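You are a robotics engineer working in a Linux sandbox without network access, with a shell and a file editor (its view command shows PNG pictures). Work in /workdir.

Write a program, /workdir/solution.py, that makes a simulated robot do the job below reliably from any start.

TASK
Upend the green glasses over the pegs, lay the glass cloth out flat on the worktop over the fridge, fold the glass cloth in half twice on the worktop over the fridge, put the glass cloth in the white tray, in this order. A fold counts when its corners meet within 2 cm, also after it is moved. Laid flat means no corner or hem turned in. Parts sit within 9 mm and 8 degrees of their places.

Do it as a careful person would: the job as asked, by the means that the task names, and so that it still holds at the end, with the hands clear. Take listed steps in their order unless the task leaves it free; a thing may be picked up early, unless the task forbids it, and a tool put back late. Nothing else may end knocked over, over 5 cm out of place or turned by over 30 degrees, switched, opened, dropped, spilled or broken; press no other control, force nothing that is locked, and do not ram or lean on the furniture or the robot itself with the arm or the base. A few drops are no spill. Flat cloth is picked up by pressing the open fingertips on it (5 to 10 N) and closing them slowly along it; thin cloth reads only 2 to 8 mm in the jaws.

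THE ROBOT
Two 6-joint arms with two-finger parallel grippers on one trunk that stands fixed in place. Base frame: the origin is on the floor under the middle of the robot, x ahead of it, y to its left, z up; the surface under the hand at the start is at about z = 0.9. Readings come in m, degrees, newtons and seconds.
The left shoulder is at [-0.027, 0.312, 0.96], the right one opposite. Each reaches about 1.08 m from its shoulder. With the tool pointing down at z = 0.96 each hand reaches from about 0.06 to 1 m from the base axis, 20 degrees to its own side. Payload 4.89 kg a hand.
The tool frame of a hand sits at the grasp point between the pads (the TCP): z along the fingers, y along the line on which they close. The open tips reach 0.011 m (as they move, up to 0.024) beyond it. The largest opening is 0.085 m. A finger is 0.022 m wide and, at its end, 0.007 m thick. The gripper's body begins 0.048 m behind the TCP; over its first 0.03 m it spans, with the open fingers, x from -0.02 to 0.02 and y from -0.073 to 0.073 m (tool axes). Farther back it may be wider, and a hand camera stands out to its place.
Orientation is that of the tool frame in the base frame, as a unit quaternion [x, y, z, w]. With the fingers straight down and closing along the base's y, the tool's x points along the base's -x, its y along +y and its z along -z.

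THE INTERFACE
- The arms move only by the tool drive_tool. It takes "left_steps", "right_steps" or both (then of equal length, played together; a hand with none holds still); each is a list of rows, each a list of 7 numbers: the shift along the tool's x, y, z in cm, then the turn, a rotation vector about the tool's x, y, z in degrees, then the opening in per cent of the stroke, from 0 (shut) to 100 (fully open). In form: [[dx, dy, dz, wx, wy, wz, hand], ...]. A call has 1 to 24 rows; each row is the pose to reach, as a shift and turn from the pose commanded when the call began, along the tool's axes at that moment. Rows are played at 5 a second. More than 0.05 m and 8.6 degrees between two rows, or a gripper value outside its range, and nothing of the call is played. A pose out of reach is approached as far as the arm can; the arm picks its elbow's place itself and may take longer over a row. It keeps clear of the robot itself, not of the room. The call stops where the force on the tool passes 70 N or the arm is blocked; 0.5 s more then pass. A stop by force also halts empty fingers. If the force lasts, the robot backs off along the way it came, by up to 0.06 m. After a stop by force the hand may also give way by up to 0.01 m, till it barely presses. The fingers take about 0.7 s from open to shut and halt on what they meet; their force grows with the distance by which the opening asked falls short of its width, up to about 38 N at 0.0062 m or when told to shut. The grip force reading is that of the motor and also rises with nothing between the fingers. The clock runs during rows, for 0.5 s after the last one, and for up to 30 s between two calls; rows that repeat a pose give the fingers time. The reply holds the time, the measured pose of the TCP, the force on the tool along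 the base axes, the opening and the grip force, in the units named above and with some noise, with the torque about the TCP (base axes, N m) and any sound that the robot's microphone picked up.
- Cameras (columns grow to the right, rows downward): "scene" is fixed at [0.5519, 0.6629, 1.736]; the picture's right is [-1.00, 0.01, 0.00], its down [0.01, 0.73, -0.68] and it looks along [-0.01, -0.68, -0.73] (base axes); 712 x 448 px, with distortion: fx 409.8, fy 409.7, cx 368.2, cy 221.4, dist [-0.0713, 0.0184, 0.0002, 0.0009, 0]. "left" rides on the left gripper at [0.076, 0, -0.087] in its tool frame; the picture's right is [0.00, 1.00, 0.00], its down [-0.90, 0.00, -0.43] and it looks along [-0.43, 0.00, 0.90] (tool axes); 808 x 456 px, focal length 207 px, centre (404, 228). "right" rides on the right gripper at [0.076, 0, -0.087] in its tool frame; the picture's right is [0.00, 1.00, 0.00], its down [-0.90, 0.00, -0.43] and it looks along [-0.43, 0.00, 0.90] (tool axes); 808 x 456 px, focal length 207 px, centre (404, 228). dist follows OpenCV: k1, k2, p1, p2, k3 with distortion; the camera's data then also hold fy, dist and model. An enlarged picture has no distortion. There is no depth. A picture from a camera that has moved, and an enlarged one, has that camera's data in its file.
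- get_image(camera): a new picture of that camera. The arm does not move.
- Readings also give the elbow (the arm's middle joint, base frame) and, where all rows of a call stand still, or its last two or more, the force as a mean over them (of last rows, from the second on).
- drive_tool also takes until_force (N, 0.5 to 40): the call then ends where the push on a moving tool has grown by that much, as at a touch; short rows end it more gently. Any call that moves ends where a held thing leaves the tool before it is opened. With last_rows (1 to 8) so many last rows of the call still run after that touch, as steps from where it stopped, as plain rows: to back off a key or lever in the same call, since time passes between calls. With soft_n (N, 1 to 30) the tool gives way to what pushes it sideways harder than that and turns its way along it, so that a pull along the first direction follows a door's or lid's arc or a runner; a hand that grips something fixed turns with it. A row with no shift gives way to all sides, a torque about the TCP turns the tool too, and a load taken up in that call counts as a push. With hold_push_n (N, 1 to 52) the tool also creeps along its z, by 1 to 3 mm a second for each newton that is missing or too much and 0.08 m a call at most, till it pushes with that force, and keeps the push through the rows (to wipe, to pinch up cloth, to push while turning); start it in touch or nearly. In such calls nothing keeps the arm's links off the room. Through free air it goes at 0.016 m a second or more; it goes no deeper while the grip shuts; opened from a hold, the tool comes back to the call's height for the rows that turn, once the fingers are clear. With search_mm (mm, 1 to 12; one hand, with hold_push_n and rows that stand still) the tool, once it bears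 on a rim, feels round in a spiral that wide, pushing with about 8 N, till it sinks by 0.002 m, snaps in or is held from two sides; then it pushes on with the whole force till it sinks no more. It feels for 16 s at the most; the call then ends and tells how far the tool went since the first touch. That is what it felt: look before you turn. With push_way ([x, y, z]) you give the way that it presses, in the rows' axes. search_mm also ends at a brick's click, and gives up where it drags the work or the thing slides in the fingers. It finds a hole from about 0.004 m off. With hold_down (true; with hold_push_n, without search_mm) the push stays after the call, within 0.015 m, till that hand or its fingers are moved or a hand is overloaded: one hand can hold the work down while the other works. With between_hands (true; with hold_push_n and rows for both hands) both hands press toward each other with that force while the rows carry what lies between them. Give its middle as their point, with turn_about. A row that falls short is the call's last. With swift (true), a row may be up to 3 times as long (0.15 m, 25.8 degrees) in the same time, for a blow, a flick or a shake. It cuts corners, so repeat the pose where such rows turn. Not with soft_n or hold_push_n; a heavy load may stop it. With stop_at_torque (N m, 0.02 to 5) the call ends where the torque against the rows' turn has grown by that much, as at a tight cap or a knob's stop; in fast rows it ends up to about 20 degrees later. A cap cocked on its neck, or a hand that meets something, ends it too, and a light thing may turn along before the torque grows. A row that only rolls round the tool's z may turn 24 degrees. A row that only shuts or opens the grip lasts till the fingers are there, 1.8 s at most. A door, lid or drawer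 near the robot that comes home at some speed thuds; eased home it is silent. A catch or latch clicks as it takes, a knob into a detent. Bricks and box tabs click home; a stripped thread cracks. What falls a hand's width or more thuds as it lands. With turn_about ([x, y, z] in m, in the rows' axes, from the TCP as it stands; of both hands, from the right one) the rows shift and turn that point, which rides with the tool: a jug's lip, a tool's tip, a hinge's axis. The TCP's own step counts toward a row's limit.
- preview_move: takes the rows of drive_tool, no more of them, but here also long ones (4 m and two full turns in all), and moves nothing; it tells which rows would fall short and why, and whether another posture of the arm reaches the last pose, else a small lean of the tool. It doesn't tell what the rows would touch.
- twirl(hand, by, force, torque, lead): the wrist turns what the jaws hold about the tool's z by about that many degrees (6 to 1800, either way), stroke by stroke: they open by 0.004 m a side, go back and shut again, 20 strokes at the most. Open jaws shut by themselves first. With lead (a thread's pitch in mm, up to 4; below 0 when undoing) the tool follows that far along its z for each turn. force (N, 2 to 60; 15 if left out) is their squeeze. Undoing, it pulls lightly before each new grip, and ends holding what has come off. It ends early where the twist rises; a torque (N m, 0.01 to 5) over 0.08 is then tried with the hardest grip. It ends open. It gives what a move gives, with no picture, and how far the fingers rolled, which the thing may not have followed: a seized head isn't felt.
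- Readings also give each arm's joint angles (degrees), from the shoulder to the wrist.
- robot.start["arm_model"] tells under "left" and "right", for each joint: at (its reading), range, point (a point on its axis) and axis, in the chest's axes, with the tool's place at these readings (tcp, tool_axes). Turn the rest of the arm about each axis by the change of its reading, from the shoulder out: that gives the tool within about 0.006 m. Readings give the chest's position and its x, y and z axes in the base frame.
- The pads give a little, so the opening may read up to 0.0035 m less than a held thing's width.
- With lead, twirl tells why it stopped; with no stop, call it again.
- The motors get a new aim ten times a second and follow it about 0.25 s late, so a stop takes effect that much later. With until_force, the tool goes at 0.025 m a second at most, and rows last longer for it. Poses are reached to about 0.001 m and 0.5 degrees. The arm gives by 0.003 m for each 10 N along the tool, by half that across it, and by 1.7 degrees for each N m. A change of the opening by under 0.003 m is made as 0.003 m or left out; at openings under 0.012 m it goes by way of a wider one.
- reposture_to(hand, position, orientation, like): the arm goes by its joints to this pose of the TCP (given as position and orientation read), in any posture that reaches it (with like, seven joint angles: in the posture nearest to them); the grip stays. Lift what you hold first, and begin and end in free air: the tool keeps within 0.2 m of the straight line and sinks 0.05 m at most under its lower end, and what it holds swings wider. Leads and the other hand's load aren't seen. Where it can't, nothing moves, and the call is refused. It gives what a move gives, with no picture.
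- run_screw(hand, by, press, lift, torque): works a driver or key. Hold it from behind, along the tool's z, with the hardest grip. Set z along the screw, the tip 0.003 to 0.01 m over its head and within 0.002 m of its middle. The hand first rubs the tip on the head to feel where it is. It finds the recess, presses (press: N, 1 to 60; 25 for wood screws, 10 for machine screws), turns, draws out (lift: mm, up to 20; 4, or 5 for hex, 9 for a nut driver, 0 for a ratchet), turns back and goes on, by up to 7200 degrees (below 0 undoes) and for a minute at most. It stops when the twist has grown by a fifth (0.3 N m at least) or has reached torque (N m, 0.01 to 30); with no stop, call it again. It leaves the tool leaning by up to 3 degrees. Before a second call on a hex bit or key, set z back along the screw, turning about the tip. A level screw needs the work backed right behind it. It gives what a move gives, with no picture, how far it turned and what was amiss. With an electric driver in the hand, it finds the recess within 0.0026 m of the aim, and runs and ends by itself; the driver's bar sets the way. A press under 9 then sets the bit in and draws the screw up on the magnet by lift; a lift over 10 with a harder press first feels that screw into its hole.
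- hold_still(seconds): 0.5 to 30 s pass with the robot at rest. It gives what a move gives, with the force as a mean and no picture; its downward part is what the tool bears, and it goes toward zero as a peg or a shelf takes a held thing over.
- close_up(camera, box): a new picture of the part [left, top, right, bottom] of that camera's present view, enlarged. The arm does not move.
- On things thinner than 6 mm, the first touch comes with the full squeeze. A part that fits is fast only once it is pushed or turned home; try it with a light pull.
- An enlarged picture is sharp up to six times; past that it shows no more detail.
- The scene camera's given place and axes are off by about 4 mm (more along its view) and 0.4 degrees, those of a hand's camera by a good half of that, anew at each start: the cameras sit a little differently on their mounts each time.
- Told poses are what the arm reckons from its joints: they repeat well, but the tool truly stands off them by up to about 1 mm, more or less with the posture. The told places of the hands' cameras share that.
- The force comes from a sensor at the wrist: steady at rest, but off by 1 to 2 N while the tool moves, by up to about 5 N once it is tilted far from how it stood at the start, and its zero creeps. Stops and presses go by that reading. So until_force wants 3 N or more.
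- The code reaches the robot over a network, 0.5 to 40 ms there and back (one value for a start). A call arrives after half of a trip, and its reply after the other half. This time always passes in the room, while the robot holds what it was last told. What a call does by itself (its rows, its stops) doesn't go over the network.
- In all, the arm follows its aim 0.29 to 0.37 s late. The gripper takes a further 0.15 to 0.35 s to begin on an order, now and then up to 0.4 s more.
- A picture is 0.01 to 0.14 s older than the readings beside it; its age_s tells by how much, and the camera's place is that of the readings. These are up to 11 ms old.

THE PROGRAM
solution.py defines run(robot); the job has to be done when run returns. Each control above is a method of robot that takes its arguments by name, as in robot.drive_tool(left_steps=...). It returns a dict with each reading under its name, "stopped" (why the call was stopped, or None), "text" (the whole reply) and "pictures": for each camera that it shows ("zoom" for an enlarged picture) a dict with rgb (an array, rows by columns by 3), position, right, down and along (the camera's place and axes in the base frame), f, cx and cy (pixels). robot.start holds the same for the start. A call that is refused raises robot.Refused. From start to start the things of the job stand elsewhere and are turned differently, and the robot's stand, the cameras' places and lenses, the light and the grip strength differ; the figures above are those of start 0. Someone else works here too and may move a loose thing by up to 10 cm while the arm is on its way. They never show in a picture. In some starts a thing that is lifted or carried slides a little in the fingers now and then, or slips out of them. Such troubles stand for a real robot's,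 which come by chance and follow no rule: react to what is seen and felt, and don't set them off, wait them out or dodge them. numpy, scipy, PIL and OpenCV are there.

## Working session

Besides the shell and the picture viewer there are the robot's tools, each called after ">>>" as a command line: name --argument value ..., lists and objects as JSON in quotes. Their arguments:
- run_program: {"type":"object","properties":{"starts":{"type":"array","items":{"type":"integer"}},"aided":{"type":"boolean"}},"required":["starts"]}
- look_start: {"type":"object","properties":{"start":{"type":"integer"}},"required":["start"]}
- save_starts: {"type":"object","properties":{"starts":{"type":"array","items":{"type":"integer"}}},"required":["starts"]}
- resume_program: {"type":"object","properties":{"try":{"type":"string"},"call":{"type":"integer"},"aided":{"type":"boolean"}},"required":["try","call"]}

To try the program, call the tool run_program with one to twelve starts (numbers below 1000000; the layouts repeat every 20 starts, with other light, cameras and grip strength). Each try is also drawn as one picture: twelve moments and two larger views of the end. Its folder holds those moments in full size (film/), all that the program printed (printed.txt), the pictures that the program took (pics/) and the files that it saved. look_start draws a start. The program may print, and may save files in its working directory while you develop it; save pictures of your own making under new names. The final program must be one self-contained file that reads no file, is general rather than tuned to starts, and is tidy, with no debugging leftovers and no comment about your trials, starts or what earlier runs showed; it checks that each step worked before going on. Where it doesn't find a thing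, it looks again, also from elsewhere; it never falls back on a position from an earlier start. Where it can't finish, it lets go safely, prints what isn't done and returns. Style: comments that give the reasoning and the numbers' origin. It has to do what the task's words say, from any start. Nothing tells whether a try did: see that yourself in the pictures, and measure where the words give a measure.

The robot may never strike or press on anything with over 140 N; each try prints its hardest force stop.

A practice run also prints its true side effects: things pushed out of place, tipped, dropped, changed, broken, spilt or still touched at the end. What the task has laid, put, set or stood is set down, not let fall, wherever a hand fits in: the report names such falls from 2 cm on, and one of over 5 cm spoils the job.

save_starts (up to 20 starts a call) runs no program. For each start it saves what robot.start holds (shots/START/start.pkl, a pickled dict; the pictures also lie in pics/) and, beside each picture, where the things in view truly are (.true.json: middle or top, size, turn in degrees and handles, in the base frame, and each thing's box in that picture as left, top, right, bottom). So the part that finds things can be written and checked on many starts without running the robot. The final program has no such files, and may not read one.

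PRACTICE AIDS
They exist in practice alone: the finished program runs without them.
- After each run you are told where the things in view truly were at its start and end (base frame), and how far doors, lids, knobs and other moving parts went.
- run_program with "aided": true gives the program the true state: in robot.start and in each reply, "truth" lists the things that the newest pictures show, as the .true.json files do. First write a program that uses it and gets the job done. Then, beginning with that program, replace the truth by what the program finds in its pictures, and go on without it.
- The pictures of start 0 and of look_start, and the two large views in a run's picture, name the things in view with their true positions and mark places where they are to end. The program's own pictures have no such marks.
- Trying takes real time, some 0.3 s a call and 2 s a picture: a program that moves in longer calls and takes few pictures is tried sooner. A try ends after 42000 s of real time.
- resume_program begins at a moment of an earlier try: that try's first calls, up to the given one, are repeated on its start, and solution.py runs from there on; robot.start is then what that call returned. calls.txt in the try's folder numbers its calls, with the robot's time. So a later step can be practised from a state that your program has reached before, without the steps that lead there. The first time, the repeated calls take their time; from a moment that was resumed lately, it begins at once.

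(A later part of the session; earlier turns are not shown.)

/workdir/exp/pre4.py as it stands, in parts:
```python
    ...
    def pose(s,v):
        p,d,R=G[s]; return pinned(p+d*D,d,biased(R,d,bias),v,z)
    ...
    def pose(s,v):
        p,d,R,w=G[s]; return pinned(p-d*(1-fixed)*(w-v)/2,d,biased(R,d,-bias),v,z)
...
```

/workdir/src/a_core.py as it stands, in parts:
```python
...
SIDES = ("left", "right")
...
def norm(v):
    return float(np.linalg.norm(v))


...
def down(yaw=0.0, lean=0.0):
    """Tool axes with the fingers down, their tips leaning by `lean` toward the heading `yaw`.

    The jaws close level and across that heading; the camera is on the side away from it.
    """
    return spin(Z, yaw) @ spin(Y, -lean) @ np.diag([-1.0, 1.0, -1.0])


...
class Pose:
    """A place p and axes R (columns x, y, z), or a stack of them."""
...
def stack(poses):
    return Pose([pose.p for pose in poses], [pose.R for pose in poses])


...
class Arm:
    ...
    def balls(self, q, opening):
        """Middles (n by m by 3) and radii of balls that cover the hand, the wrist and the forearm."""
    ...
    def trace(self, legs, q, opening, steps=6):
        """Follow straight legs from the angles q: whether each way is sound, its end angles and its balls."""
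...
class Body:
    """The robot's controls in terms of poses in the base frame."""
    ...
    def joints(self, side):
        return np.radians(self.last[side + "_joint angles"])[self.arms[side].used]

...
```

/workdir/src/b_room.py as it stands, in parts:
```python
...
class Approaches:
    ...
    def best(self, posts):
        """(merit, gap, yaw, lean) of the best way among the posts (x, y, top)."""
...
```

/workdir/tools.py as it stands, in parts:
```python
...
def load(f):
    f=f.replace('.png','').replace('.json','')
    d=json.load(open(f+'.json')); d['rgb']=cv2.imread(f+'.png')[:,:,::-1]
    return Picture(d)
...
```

View /workdir/v/m.png

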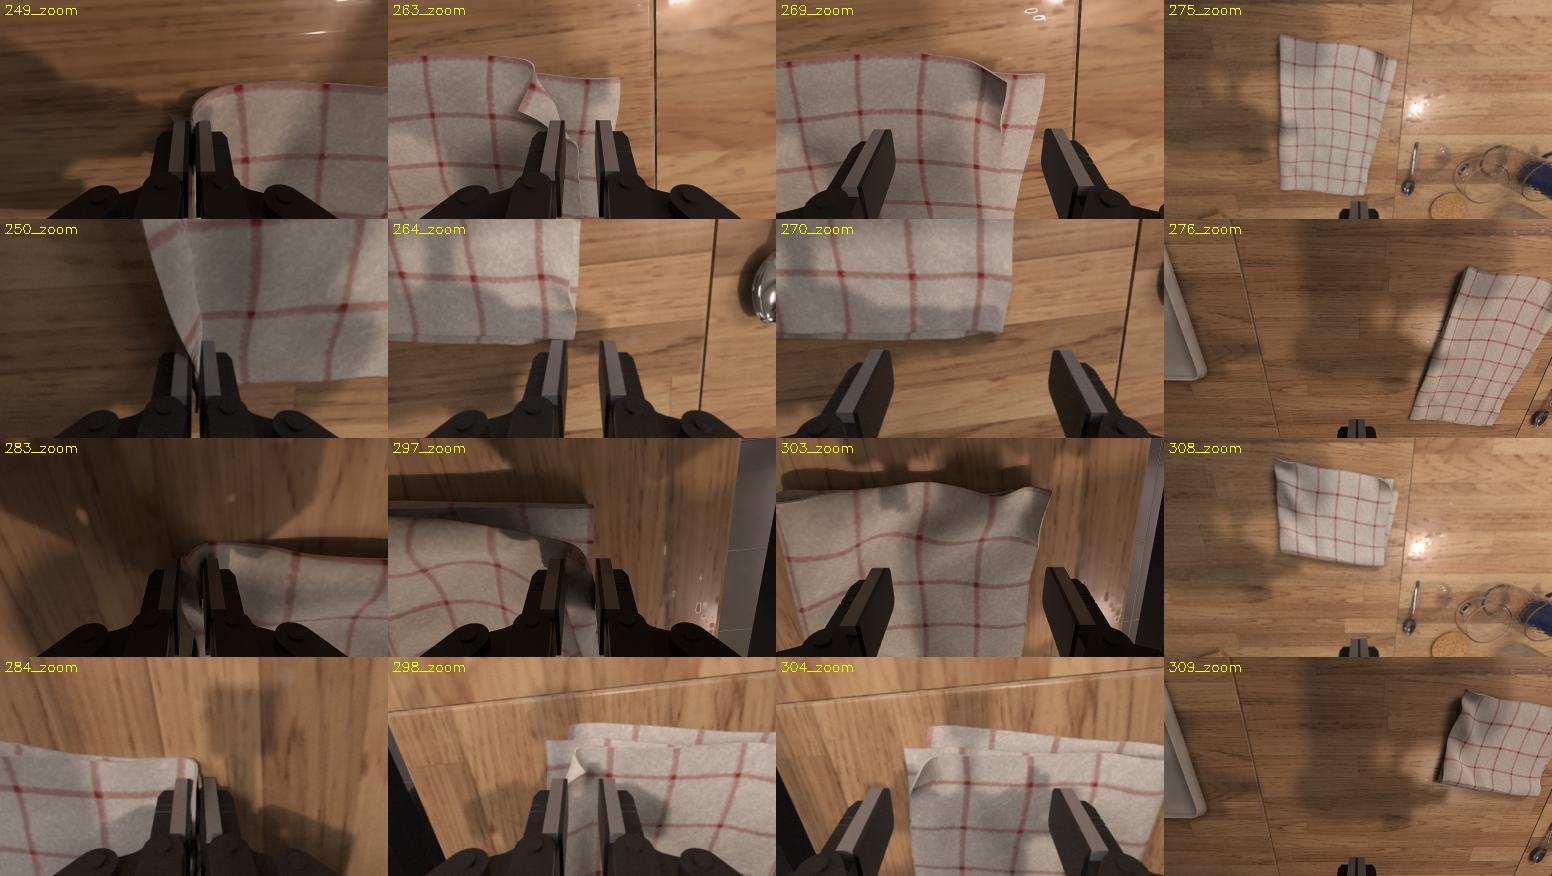

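```bash
cd /workdir
cat > t_pair.py <<'EOF'
from tools import *
import itertools
s=pickle.load(open('shots/0/start.pkl','rb'))
class R_: start=s
b=Body(R_)
def ik(side,pose):
    arm=b.arms[side]; q=b.joints(side)
    mid=Pose([.5,.2 if side=='left' else -.2,1.15],down())
    ok,q,_=arm.trace([stack([mid]),stack([Pose(mid.p,pose.R)]),stack([pose])],q,0.04,steps=8)
    return ok[0],arm.balls(q,0.04)
def gap(A,B):
    return (np.linalg.norm(A[0][0][:,None]-B[0][0][None],axis=-1)-A[1][:,None]-B[1][None]).min()
for sep in (.18,.29):
  for y in (.3,.2,.1,0,-.1,-.2):
    for z in (.925,1.2):
      out=[]
      for far in SIDES:
        near=SIDES[far=='left']; best=[]
        for yf,yn,lf,ln in itertools.product((0,170,-170),(0,170,-170),(0,20),(0,20)):
            # lean: tips toward the other hand
            Rf=down(yf,-lf if yf==0 else lf); Rn=down(yn,ln if yn==0 else -ln)
            of,Bf=ik(far,Pose([.38+sep,y,z],Rf)); on,Bn=ik(near,Pose([.38,y,z],Rn))
            if of and on: best.append((round(gap(Bf,Bn),3),yf,yn,lf,ln))
        plain=[c for c in best if c[1:]==(0,0,0,0)]
        out.append((far,plain and plain[0][0],max(best) if best else None))
      print(sep,y,z,out)
EOF
timeout 550 python3 t_pair.py | sed 's/np.float64//g'
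```

```text
0.18 0.3 0.925 [('left', (-0.022), ((0.083), 0, 0, 20, 20)), ('right', (0.013), ((0.091), 170, 0, 0, 20))]
0.18 0.3 1.2 [('left', [], ((0.033), 0, 0, 0, 20)), ('right', [], None)]
0.18 0.2 0.925 [('left', (-0.019), ((0.127), -170, 0, 20, 20)), ('right', (0.013), ((0.127), 170, 0, 20, 20))]
0.18 0.2 1.2 [('left', (-0.019), ((0.091), -170, 0, 20, 20)), ('right', [], None)]
0.18 0.1 0.925 [('left', (-0.01), ((0.127), -170, 0, 20, 20)), ('right', (0.012), ((0.127), 170, 0, 20, 20))]
0.18 0.1 1.2 [('left', (-0.01), ((0.126), -170, 0, 20, 20)), ('right', (0.013), ((0.083), 170, 0, 0, 20))]
0.18 0 0.925 [('left', (0.001), ((0.127), -170, 0, 20, 20)), ('right', (0.001), ((0.127), 170, 0, 20, 20))]
0.18 0 1.2 [('left', (0.001), ((0.127), -170, 0, 20, 20)), ('right', (0.001), ((0.127), 170, 0, 20, 20))]
0.18 -0.1 0.925 [('left', (0.012), ((0.127), -170, 0, 20, 20)), ('right', (-0.01), ((0.127), 170, 0, 20, 20))]
0.18 -0.1 1.2 [('left', (0.013), ((0.083), -170, 0, 0, 20)), ('right', (-0.01), ((0.126), 170, 0, 20, 20))]
0.18 -0.2 0.925 [('left', (0.013), ((0.127), -170, 0, 20, 20)), ('right', (-0.019), ((0.127), 170, 0, 20, 20))]
0.18 -0.2 1.2 [('left', [], None), ('right', (-0.019), ((0.091), 170, 0, 20, 20))]
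0.29 0.3 0.925 [('left', (0.054), ((0.079), 0, 0, 0, 20)), ('right', [], None)]
0.29 0.3 1.2 [('left', [], ((0.027), 0, 0, 0, 20)), ('right', [], None)]
0.29 0.2 0.925 [('left', (0.089), ((0.121), 0, 0, 0, 20)), ('right', (0.116), ((0.171), 170, 0, 0, 20))]
0.29 0.2 1.2 [('left', (0.086), ((0.086), 0, 0, 0, 0)), ('right', [], None)]
0.29 0.1 0.925 [('left', (0.094), ((0.157), -170, 0, 20, 20)), ('right', (0.109), ((0.237), 170, 0, 20, 20))]
0.29 0.1 1.2 [('left', (0.094), ((0.129), 0, 0, 0, 20)), ('right', [], None)]
0.29 0 0.925 [('left', (0.101), ((0.201), -170, 0, 20, 20)), ('right', (0.101), ((0.201), 170, 0, 20, 20))]
0.29 0 1.2 [('left', (0.101), ((0.152), 0, 0, 0, 20)), ('right', (0.101), ((0.152), 170, 0, 0, 20))]
0.29 -0.1 0.925 [('left', (0.108), ((0.237), -170, 0, 20, 20)), ('right', (0.094), ((0.157), 170, 0, 20, 20))]
0.29 -0.1 1.2 [('left', [], None), ('right', (0.094), ((0.129), 170, 0, 0, 20))]
0.29 -0.2 0.925 [('left', (0.116), ((0.171), -170, 0, 0, 20)), ('right', (0.09), ((0.121), 170, 0, 0, 20))]
0.29 -0.2 1.2 [('left', [], None), ('right', (0.086), ((0.086), 170, 0, 0, 0))]
```

```bash
cd /workdir && python3 - <<'EOF'
exec(open('t_pair.py').read().split('for sep in')[0])
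print([np.round(b.arms[s].points[:2],3) for s in SIDES])
def ik2(side,p,yaw,lean=0):
    arm=b.arms[side]; q=b.joints(side)
    m=[.5,.2 if side=='left' else -.2,1.15]
    ok,q,_=arm.trace([stack([Pose(m,down())]),stack([Pose(m,down(yaw/2))]),stack([Pose(m,down(yaw,lean))]),stack([Pose(p,down(yaw,lean))])],q,0.04,steps=6)
    return ok[0],arm.balls(q,0.04),np.degrees(q[0,5]).round()
for y in (.3,.2,.1,0,-.1):
  for z in (.925,1.2):
    out=[]
    for far,yf in (('left',-180),('left',180),('right',180),('right',-180)):
        near=SIDES[far=='left']
        of,Bf,w=ik2(far,[.56,y,z],yf); on,Bn,_=ik2(near,[.38,y,z],0)
        out.append((far,yf,bool(of),bool(on),float(w),round(float(gap(Bf,Bn)),3)))
    print(y,z,out)
for z in (1.2,1.3,1.35,1.4,1.47):
    for y in (.25,.1,0,-.1):
        print(z,y,[max([x for x in np.arange(.3,.8,.02) if ik2('left',[x,y,z],0,l)[0]] or [0]).__round__(2) for l in (0,20,40)],end=' | ')
    print()
EOF
```

```text
[array([[ 0.06 ,  0.42 ,  0.96 ],
       [-0.026,  0.313,  0.96 ]]), array([[ 0.06 , -0.42 ,  0.96 ],
       [ 0.098, -0.287,  0.96 ]])]
0.3 0.925 [('left', -180, False, True, -182.0, -0.022), ('left', 180, False, True, 178.0, -0.022), ('right', 180, False, True, -134.0, 0.031), ('right', -180, False, True, 226.0, 0.031)]
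0.3 1.2 [('left', -180, False, False, -182.0, -0.016), ('left', 180, False, False, 178.0, -0.016), ('right', 180, False, True, -134.0, 0.041), ('right', -180, False, True, 226.0, 0.041)]
0.2 0.925 [('left', -180, False, True, -170.0, -0.019), ('left', 180, False, True, 190.0, -0.019), ('right', 180, False, True, -139.0, 0.022), ('right', -180, False, True, 221.0, 0.022)]
0.2 1.2 [('left', -180, False, True, -170.0, -0.019), ('left', 180, False, True, 190.0, -0.019), ('right', 180, False, True, -139.0, 0.019), ('right', -180, False, True, 221.0, 0.019)]
0.1 0.925 [('left', -180, False, True, -160.0, -0.01), ('left', 180, False, True, 200.0, -0.01), ('right', 180, False, True, -145.0, 0.012), ('right', -180, False, True, 215.0, 0.012)]
0.1 1.2 [('left', -180, False, True, -160.0, -0.01), ('left', 180, False, True, 200.0, -0.01), ('right', 180, False, True, -145.0, 0.012), ('right', -180, False, True, 215.0, 0.012)]
0 0.925 [('left', -180, False, True, -152.0, 0.001), ('left', 180, False, True, 208.0, 0.001), ('right', 180, False, True, -152.0, 0.001), ('right', -180, False, True, 208.0, 0.001)]
0 1.2 [('left', -180, False, True, -152.0, 0.001), ('left', 180, False, True, 208.0, 0.001), ('right', 180, False, True, -152.0, 0.001), ('right', -180, False, True, 208.0, 0.001)]
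-0.1 0.925 [('left', -180, False, True, -145.0, 0.012), ('left', 180, False, True, 215.0, 0.012), ('right', 180, False, True, -160.0, -0.01), ('right', -180, False, True, 200.0, -0.01)]
-0.1 1.2 [('left', -180, False, True, -145.0, 0.012), ('left', 180, False, True, 215.0, 0.012), ('right', 180, False, True, -160.0, -0.01), ('right', -180, False, True, 200.0, -0.01)]
1.2 0.25 [np.float64(0.78), np.float64(0.78), np.float64(0.78)] | 1.2 0.1 [np.float64(0.74), np.float64(0.78), np.float64(0.78)] | 1.2 0 [np.float64(0.68), np.float64(0.78), np.float64(0.78)] | 1.2 -0.1 [np.float64(0.6), np.float64(0.72), np.float64(0.78)] | 
1.3 0.25 [np.float64(0.7), np.float64(0.78), np.float64(0.78)] | 1.3 0.1 [np.float64(0.64), np.float64(0.78), np.float64(0.78)] | 1.3 0 [np.float64(0.58), np.float64(0.72), np.float64(0.78)] | 1.3 -0.1 [np.float64(0.48), np.float64(0.62), np.float64(0.76)] | 
1.35 0.25 [np.float64(0.64), np.float64(0.78), np.float64(0.78)] | 1.35 0.1 [np.float64(0.58), np.float64(0.72), np.float64(0.78)] | 1.35 0 [np.float64(0.5), np.float64(0.66), np.float64(0.78)] | 1.35 -0.1 [np.float64(0.38), np.float64(0.54), np.float64(0.7)] | 
1.4 0.25 [np.float64(0.58), np.float64(0.72), np.float64(0.78)] | 1.4 0.1 [np.float64(0.5), np.float64(0.66), np.float64(0.78)] | 1.4 0 [np.float64(0.42), np.float64(0.58), np.float64(0.74)] | 1.4 -0.1 [0, np.float64(0.44), np.float64(0.64)] | 
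1.47 0.25 [np.float64(0.44), np.float64(0.62), np.float64(0.78)] | 1.47 0.1 [np.float64(0.32), np.float64(0.54), np.float64(0.72)] | 1.47 0 [0, np.float64(0.4), np.float64(0.62)] | 1.47 -0.1 [0, 0, np.float64(0.48)] | 
```

```bash
cd /workdir && ls exp src runs && cat mk.sh && cat src/a_core.py
```

```text
exp:
e1.py
e10.py
e11.py
e12.py
e13.py
e14.py
e15.py
e2.py
e3.py
e4.py
e5.py
e6.py
e7.py
e8.py
e9.py
pre.py
pre2.py
pre3.py
pre4.py

runs:
002_start14
003_start0
004_start0
005_start0
006_start0
007_start0
008_start0
009_start0
010_start0
011_start0
012_start0
013_start0
014_start0
015_start0
016_start0
017_start0
018_start0
019_start0
020_start0
021_start0
022_start0
023_start0
024_start0
025_start0

src:
a_core.py
b_room.py
c_sight.py
#!/bin/bash
# mk.sh [experiment]: joins the parts (and an experiment's run) into solution.py
cd /workdir; cat src/*.py $@ > solution.py; python3 -m py_compile solution.py
import functools
import math

import cv2
import numpy as np
from scipy import ndimage, optimize
from scipy.spatial.transform import Rotation

SIDES = ("left", "right")
X, Y, Z = np.eye(3)
STROKE = 0.085
RING = np.array([(math.cos(a), math.sin(a)) for a in np.radians(np.arange(0, 360, 10))])


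class Trouble(Exception):
    """A step that did not work and cannot be put right."""


def unit(v):
    v = np.asarray(v, float)
    return v / (np.linalg.norm(v) + 1e-12)


def norm(v):
    return float(np.linalg.norm(v))


def at(xy, z):
    return np.array([xy[0], xy[1], z], float)


def heading(degrees):
    return np.array([math.cos(math.radians(degrees)), math.sin(math.radians(degrees)), 0.0])


def bearing(v):
    return math.degrees(math.atan2(v[1], v[0]))


def spin(axis, degrees):
    return Rotation.from_rotvec(unit(axis) * math.radians(degrees)).as_matrix()


def down(yaw=0.0, lean=0.0):
    """Tool axes with the fingers down, their tips leaning by `lean` toward the heading `yaw`.

    The jaws close level and across that heading; the camera is on the side away from it.
    """
    return spin(Z, yaw) @ spin(Y, -lean) @ np.diag([-1.0, 1.0, -1.0])


def turned(R, v):
    return np.einsum("...ij,...j->...i", R, v)


class Pose:
    """A place p and axes R (columns x, y, z), or a stack of them."""

    def __init__(self, p, R):
        self.p, self.R = np.array(p, float), np.array(R, float)

    def __matmul__(self, other):
        return Pose(self.p + turned(self.R, other.p), self.R @ other.R)

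    def __getitem__(self, index):
        return Pose(self.p[index], self.R[index])

    def inverse(self):
        return Pose(-self.R.T @ self.p, self.R.T)

    def shifted(self, by):
        return Pose(self.p + by, self.R)

    def back(self, by):
        return Pose(self.p - by * self.R[..., 2], self.R)

    def turn_to(self, other):
        return Rotation.from_matrix(np.swapaxes(self.R, -1, -2) @ other.R).as_rotvec()

    def toward(self, other, share):
        turn = Rotation.from_rotvec(self.turn_to(other) * share).as_matrix()
        return Pose(self.p + share * (other.p - self.p), self.R @ turn)


def stack(poses):
    return Pose([pose.p for pose in poses], [pose.R for pose in poses])


def tip(opening):
    """How far the fingertips reach beyond the TCP: they swing on 57 mm links, 11 mm open, 24 mm shut."""
    return math.sqrt(0.057 ** 2 - (opening / 2 - 0.0055) ** 2) - 0.0324


def hand_balls(opening):
    """Balls (x, y, z, radius; tool axes) that cover a hand, after its outline in the other hand's camera."""
    end, half = tip(opening), opening / 2
    balls = [(0, 0, z, 0.042) for z in (-0.125, -0.16, -0.2, -0.24, -0.27)]          # body and wrist
    balls += [(0.083, 0, -0.1, 0.022), (0.055, 0, -0.113, 0.012)]                     # camera on its stalk
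    for s in (-1, 1):
        balls += [(x, s * (half + 0.0065), end - z, 0.0075) for x in (-0.0045, 0.0045)
                  for z in (0.006, 0.016, 0.026, 0.036)]                              # finger
        balls += [(x, s * (half + 0.003), end - 0.046, 0.01) for x in (-0.01, 0.01)]  # inner link
        knuckle, root = np.array([0, s * (half + 0.02), end - 0.05]), np.array([0, s * 0.06, end - 0.093])
        balls += [(*(knuckle + t * (root - knuckle)), 0.014) for t in (0, 0.33, 0.67, 1)]
        balls += [(0, s * 0.015, -0.068, 0.024), (0, s * 0.02, -0.09, 0.025)]         # palm
        balls += [(-0.043, s * 0.006, -0.097, 0.019)]                                 # box at the back
    return np.array(balls)


class Arm:
    """Kinematics of one arm, from the model that the robot tells; all of it works on stacks."""

    def __init__(self, model, chest):
        self.used = [i for i, axis in enumerate(model["axis"]) if norm(axis) > 0.5]
        self.zero = np.radians(model["at"])[self.used]
        self.limits = np.radians(model["range"])[self.used]
        self.axes = np.array([unit(chest.R @ model["axis"][i]) for i in self.used])
        self.points = np.array([chest.p + chest.R @ model["point"][i] for i in self.used])
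        tool_axes = Rotation.from_matrix(np.array(model["tool_axes"]).T).as_matrix()
        self.tool = chest @ Pose(model["tcp"], tool_axes)

    def forward(self, q):
        """The tool's pose, and each joint's point and axis, at the joint angles q (n by 6)."""
        link = Pose(np.zeros((len(q), 3)), np.tile(np.eye(3), (len(q), 1, 1)))
        points, axes = [], []
        for point, axis, angle in zip(self.points, self.axes, (q - self.zero).T):
            points.append(link.p + link.R @ point)
            axes.append(link.R @ axis)
            R = link.R @ Rotation.from_rotvec(angle[:, None] * axis).as_matrix()
            link = Pose(points[-1] - R @ point, R)
        return link @ self.tool, np.stack(points, 1), np.stack(axes, 1)

    def solve(self, pose, q):
        """Joint angles for the poses, by Newton's method from the nearby angles q, and which are sound.

        Sound means reached, 8 degrees inside the joints' ranges, and 15 degrees off the straight
        elbow and the straight wrist, where the arm would have to whip round.
        """
        for _ in range(12):
            tool, points, axes = self.forward(q)
            error = np.c_[pose.p - tool.p, turned(tool.R, tool.turn_to(pose))]
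            reached = np.abs(error).max(1) < 5e-4
            if reached.all():
                break
            Jt = np.concatenate([np.cross(axes, tool.p[:, None] - points), axes], 2)
            step = turned(Jt, np.linalg.solve(np.swapaxes(Jt, 1, 2) @ Jt + 1e-5 * np.eye(6), error[..., None])[..., 0])
            q = q + step * np.minimum(1.0, 0.4 / (np.abs(step).max(1, keepdims=True) + 1e-9))
        inside = np.minimum(q - self.limits[:, 0], self.limits[:, 1] - q).min(1) > math.radians(8)
        bent = (q[:, 2] > math.radians(15)) & (np.abs(np.sin(q[:, 4])) > math.sin(math.radians(15)))
        return q, reached & inside & bent

    def balls(self, q, opening):
        """Middles (n by m by 3) and radii of balls that cover the hand, the wrist and the forearm."""
        tool, points, _ = self.forward(q)
        hand = hand_balls(opening)
        elbow, wrist, side_wrist = points[:, 2], points[:, 3], points[:, 4]
        arm = [elbow + t * (wrist - elbow) for t in (0, 0.33, 0.67, 1)] + [(wrist + side_wrist) / 2, side_wrist]
        middles = tool.p[:, None] + np.einsum("nij,mj->nmi", tool.R, hand[:, :3])
        return np.concatenate([middles, np.stack(arm, 1)], 1), np.r_[hand[:, 3], 0.075, 0.05, 0.05, 0.06, 0.055, 0.06]

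    def trace(self, legs, q, opening, steps=6):
        """Follow straight legs from the angles q: whether each way is sound, its end angles and its balls."""
        count = len(legs[-1].p)
        q = np.tile(q, (count, 1)) if q.ndim == 1 else q
        here, sound, swept = self.forward(q)[0], np.ones(count, bool), []
        for goal in legs:
            for share in np.arange(1, steps + 1) / steps:
                q, good = self.solve(here.toward(goal, share), q)
                sound &= good
                swept.append(self.balls(q, opening))
            here = goal
        return sound, q, (np.concatenate([m for m, _ in swept], 1), np.concatenate([r for _, r in swept]))


class Picture:
    """A picture with its camera: from the room to pixels and back."""

    def __init__(self, data):
        self.rgb = np.ascontiguousarray(data["rgb"])
        self.p = np.array(data["position"], float)
        self.R = np.array([unit(data[k]) for k in ("right", "down", "along")]).T
        self.K = np.array([[data["f"], 0, data["cx"]], [0, data.get("fy", data["f"]), data["cy"]], [0, 0, 1.0]])
        self.dist = np.array(data.get("dist", np.zeros(5)), float)
        self.hidden = np.zeros(self.rgb.shape[:2], bool)

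    def hide(self, middles, radii):
        """Mark what lies behind these balls."""
        mask = self.hidden.astype(np.uint8)
        for middle, radius in zip(middles, radii):
            ray = middle - self.p
            side = unit(np.cross(ray, self.R[:, 0]))
            rim = middle + radius * (RING[:, :1] * side + RING[:, 1:] * unit(np.cross(ray, side)))
            if ((rim - self.p) @ self.R[:, 2]).min() > 0.005:
                cv2.fillConvexPoly(mask, np.round(self.pixels(rim)).astype(np.int32), 1)
        self.hidden = mask > 0

    def pixels(self, points):
        c = (np.asarray(points, float) - self.p) @ self.R
        depth = np.maximum(c[..., 2], 1e-3)
        x, y = c[..., 0] / depth, c[..., 1] / depth
        if self.dist.any():
            k1, k2, p1, p2, k3 = self.dist[:5]
            r2 = np.minimum(x * x + y * y, 2.0)
            k = 1 + r2 * (k1 + r2 * (k2 + r2 * k3))
            x, y = x * k + 2 * p1 * x * y + p2 * (r2 + 2 * x * x), y * k + p1 * (r2 + 2 * y * y) + 2 * p2 * x * y
        return np.stack([x * self.K[0, 0] + self.K[0, 2], y * self.K[1, 1] + self.K[1, 2]], -1)

    def sample(self, image, xy, z):
        """A picture-sized image at a raster of places on the level z; NaN where they are not seen."""
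        pixels = self.pixels(np.concatenate([xy, np.full(xy.shape[:2] + (1,), z)], -1)).astype(np.float32)
        image = np.where(self.hidden, np.nan, image).astype(np.float32)
        return cv2.remap(image, pixels[..., 0], pixels[..., 1], cv2.INTER_LINEAR, borderValue=np.nan)

    def rays(self, pixels):
        flat = cv2.undistortPoints(np.asarray(pixels, float).reshape(-1, 1, 2), self.K, self.dist).reshape(-1, 2)
        return np.c_[flat, np.ones(len(flat))] @ self.R.T

    def on_level(self, pixels, z):
        rays = self.rays(pixels)
        return self.p + rays * ((z - self.p[2]) / rays[:, 2:])


class Body:
    """The robot's controls in terms of poses in the base frame."""

    def __init__(self, robot):
        self.robot = robot
        self.last = robot.start
        chest = Pose(robot.start["chest position"], np.array(robot.start["chest axes"]).T)
        self.arms = {s: Arm(robot.start["arm_model"][s], chest) for s in SIDES}
        self.aim = {s: self.pose(s) for s in SIDES}
        self.opening = {s: min(STROKE, self.width(s)) for s in SIDES}

    def pose(self, side):
        return Pose(self.last[side + "_position"], Rotation.from_quat(self.last[side + "_orientation"]).as_matrix())

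    def joints(self, side):
        return np.radians(self.last[side + "_joint angles"])[self.arms[side].used]

    def width(self, side):
        return self.last[side + "_width"]

    def force(self, side):
        return np.array(self.last[side + "_contact_force"])

    def note(self, reply):
        self.last = {**self.last, **reply}
        return reply

    def play(self, tracks, **options):
        """Play rows of (pose, opening) for one or both hands; tells why it stopped, or None."""
        count = max(len(t) for t in tracks.values())
        for first in range(0, count, 24):
            rows, ends = {}, {}
            for side, track in tracks.items():
                origin = self.aim[side]
                part = [track[min(i, len(track) - 1)] for i in range(first, min(first + 24, count))]
                rows[side + "_steps"] = [
                    [*map(float, 100 * origin.R.T @ (pose.p - origin.p)), *map(float, np.degrees(origin.turn_to(pose))),
                     float(np.clip(100 * opening / STROKE, 0, 100))] for pose, opening in part]
                ends[side] = part[-1]
            reply = self.note(self.robot.drive_tool(**rows, **options))
            stopped = reply["stopped"]
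            for side, (pose, opening) in ends.items():
                now = self.pose(side)
                # A loaded arm gives by a few millimetres; more than this means that it fell short.
                short = norm(now.p - pose.p) > 0.012 or norm(now.turn_to(pose)) > math.radians(4)
                if short and not options:
                    stopped = stopped or "the %s hand fell short" % side
                self.opening[side] = opening
                self.aim[side] = now if stopped or options else pose
            if stopped:
                return stopped
        return None

    def tracks(self, ways, step=0.04, turn=7.5, settle=1):
        """Rows along straight legs through the given poses, the hands keeping pace leg by leg."""
        tracks = {s: [] for s in ways}
        here = {s: self.aim[s] for s in ways}
        for leg in range(max(len(w) for w in ways.values())):
            goal = {s: w[min(leg, len(w) - 1)] for s, w in ways.items()}
            n = max(max(norm(goal[s].p - here[s].p) / step, math.degrees(norm(here[s].turn_to(goal[s]))) / turn)
                    for s in ways)
            n = max(1, math.ceil(n))
            for s in ways:
                tracks[s] += [(here[s].toward(goal[s], (i + 1) / n), self.opening[s]) for i in range(n)]
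            here = goal
        return {s: t + t[-1:] * settle for s, t in tracks.items()}

    def move(self, step=0.04, turn=7.5, **ways):
        ways = {s: w if isinstance(w, list) else [w] for s, w in ways.items()}
        return self.play(self.tracks(ways, step, turn))

    def jaws(self, rows=3, **openings):
        return self.play({s: [(self.aim[s], w)] * rows for s, w in openings.items()})

    def look(self, side, box=None):
        """A picture from a hand's camera, enlarged if a box is given, with that hand masked out."""
        if box is None:
            data = self.note(self.robot.get_image(camera=side))["pictures"][side]
        else:
            data = self.note(self.robot.close_up(camera=side, box=[int(v) for v in box]))["pictures"]["zoom"]
        picture = Picture(data)
        if side in SIDES:
            hand, balls = self.pose(side), hand_balls(min(STROKE, self.width(side)))
            picture.hide(hand.p + balls[:, :3] @ hand.R.T, balls[:, 3] + 0.003)
        return picture
```

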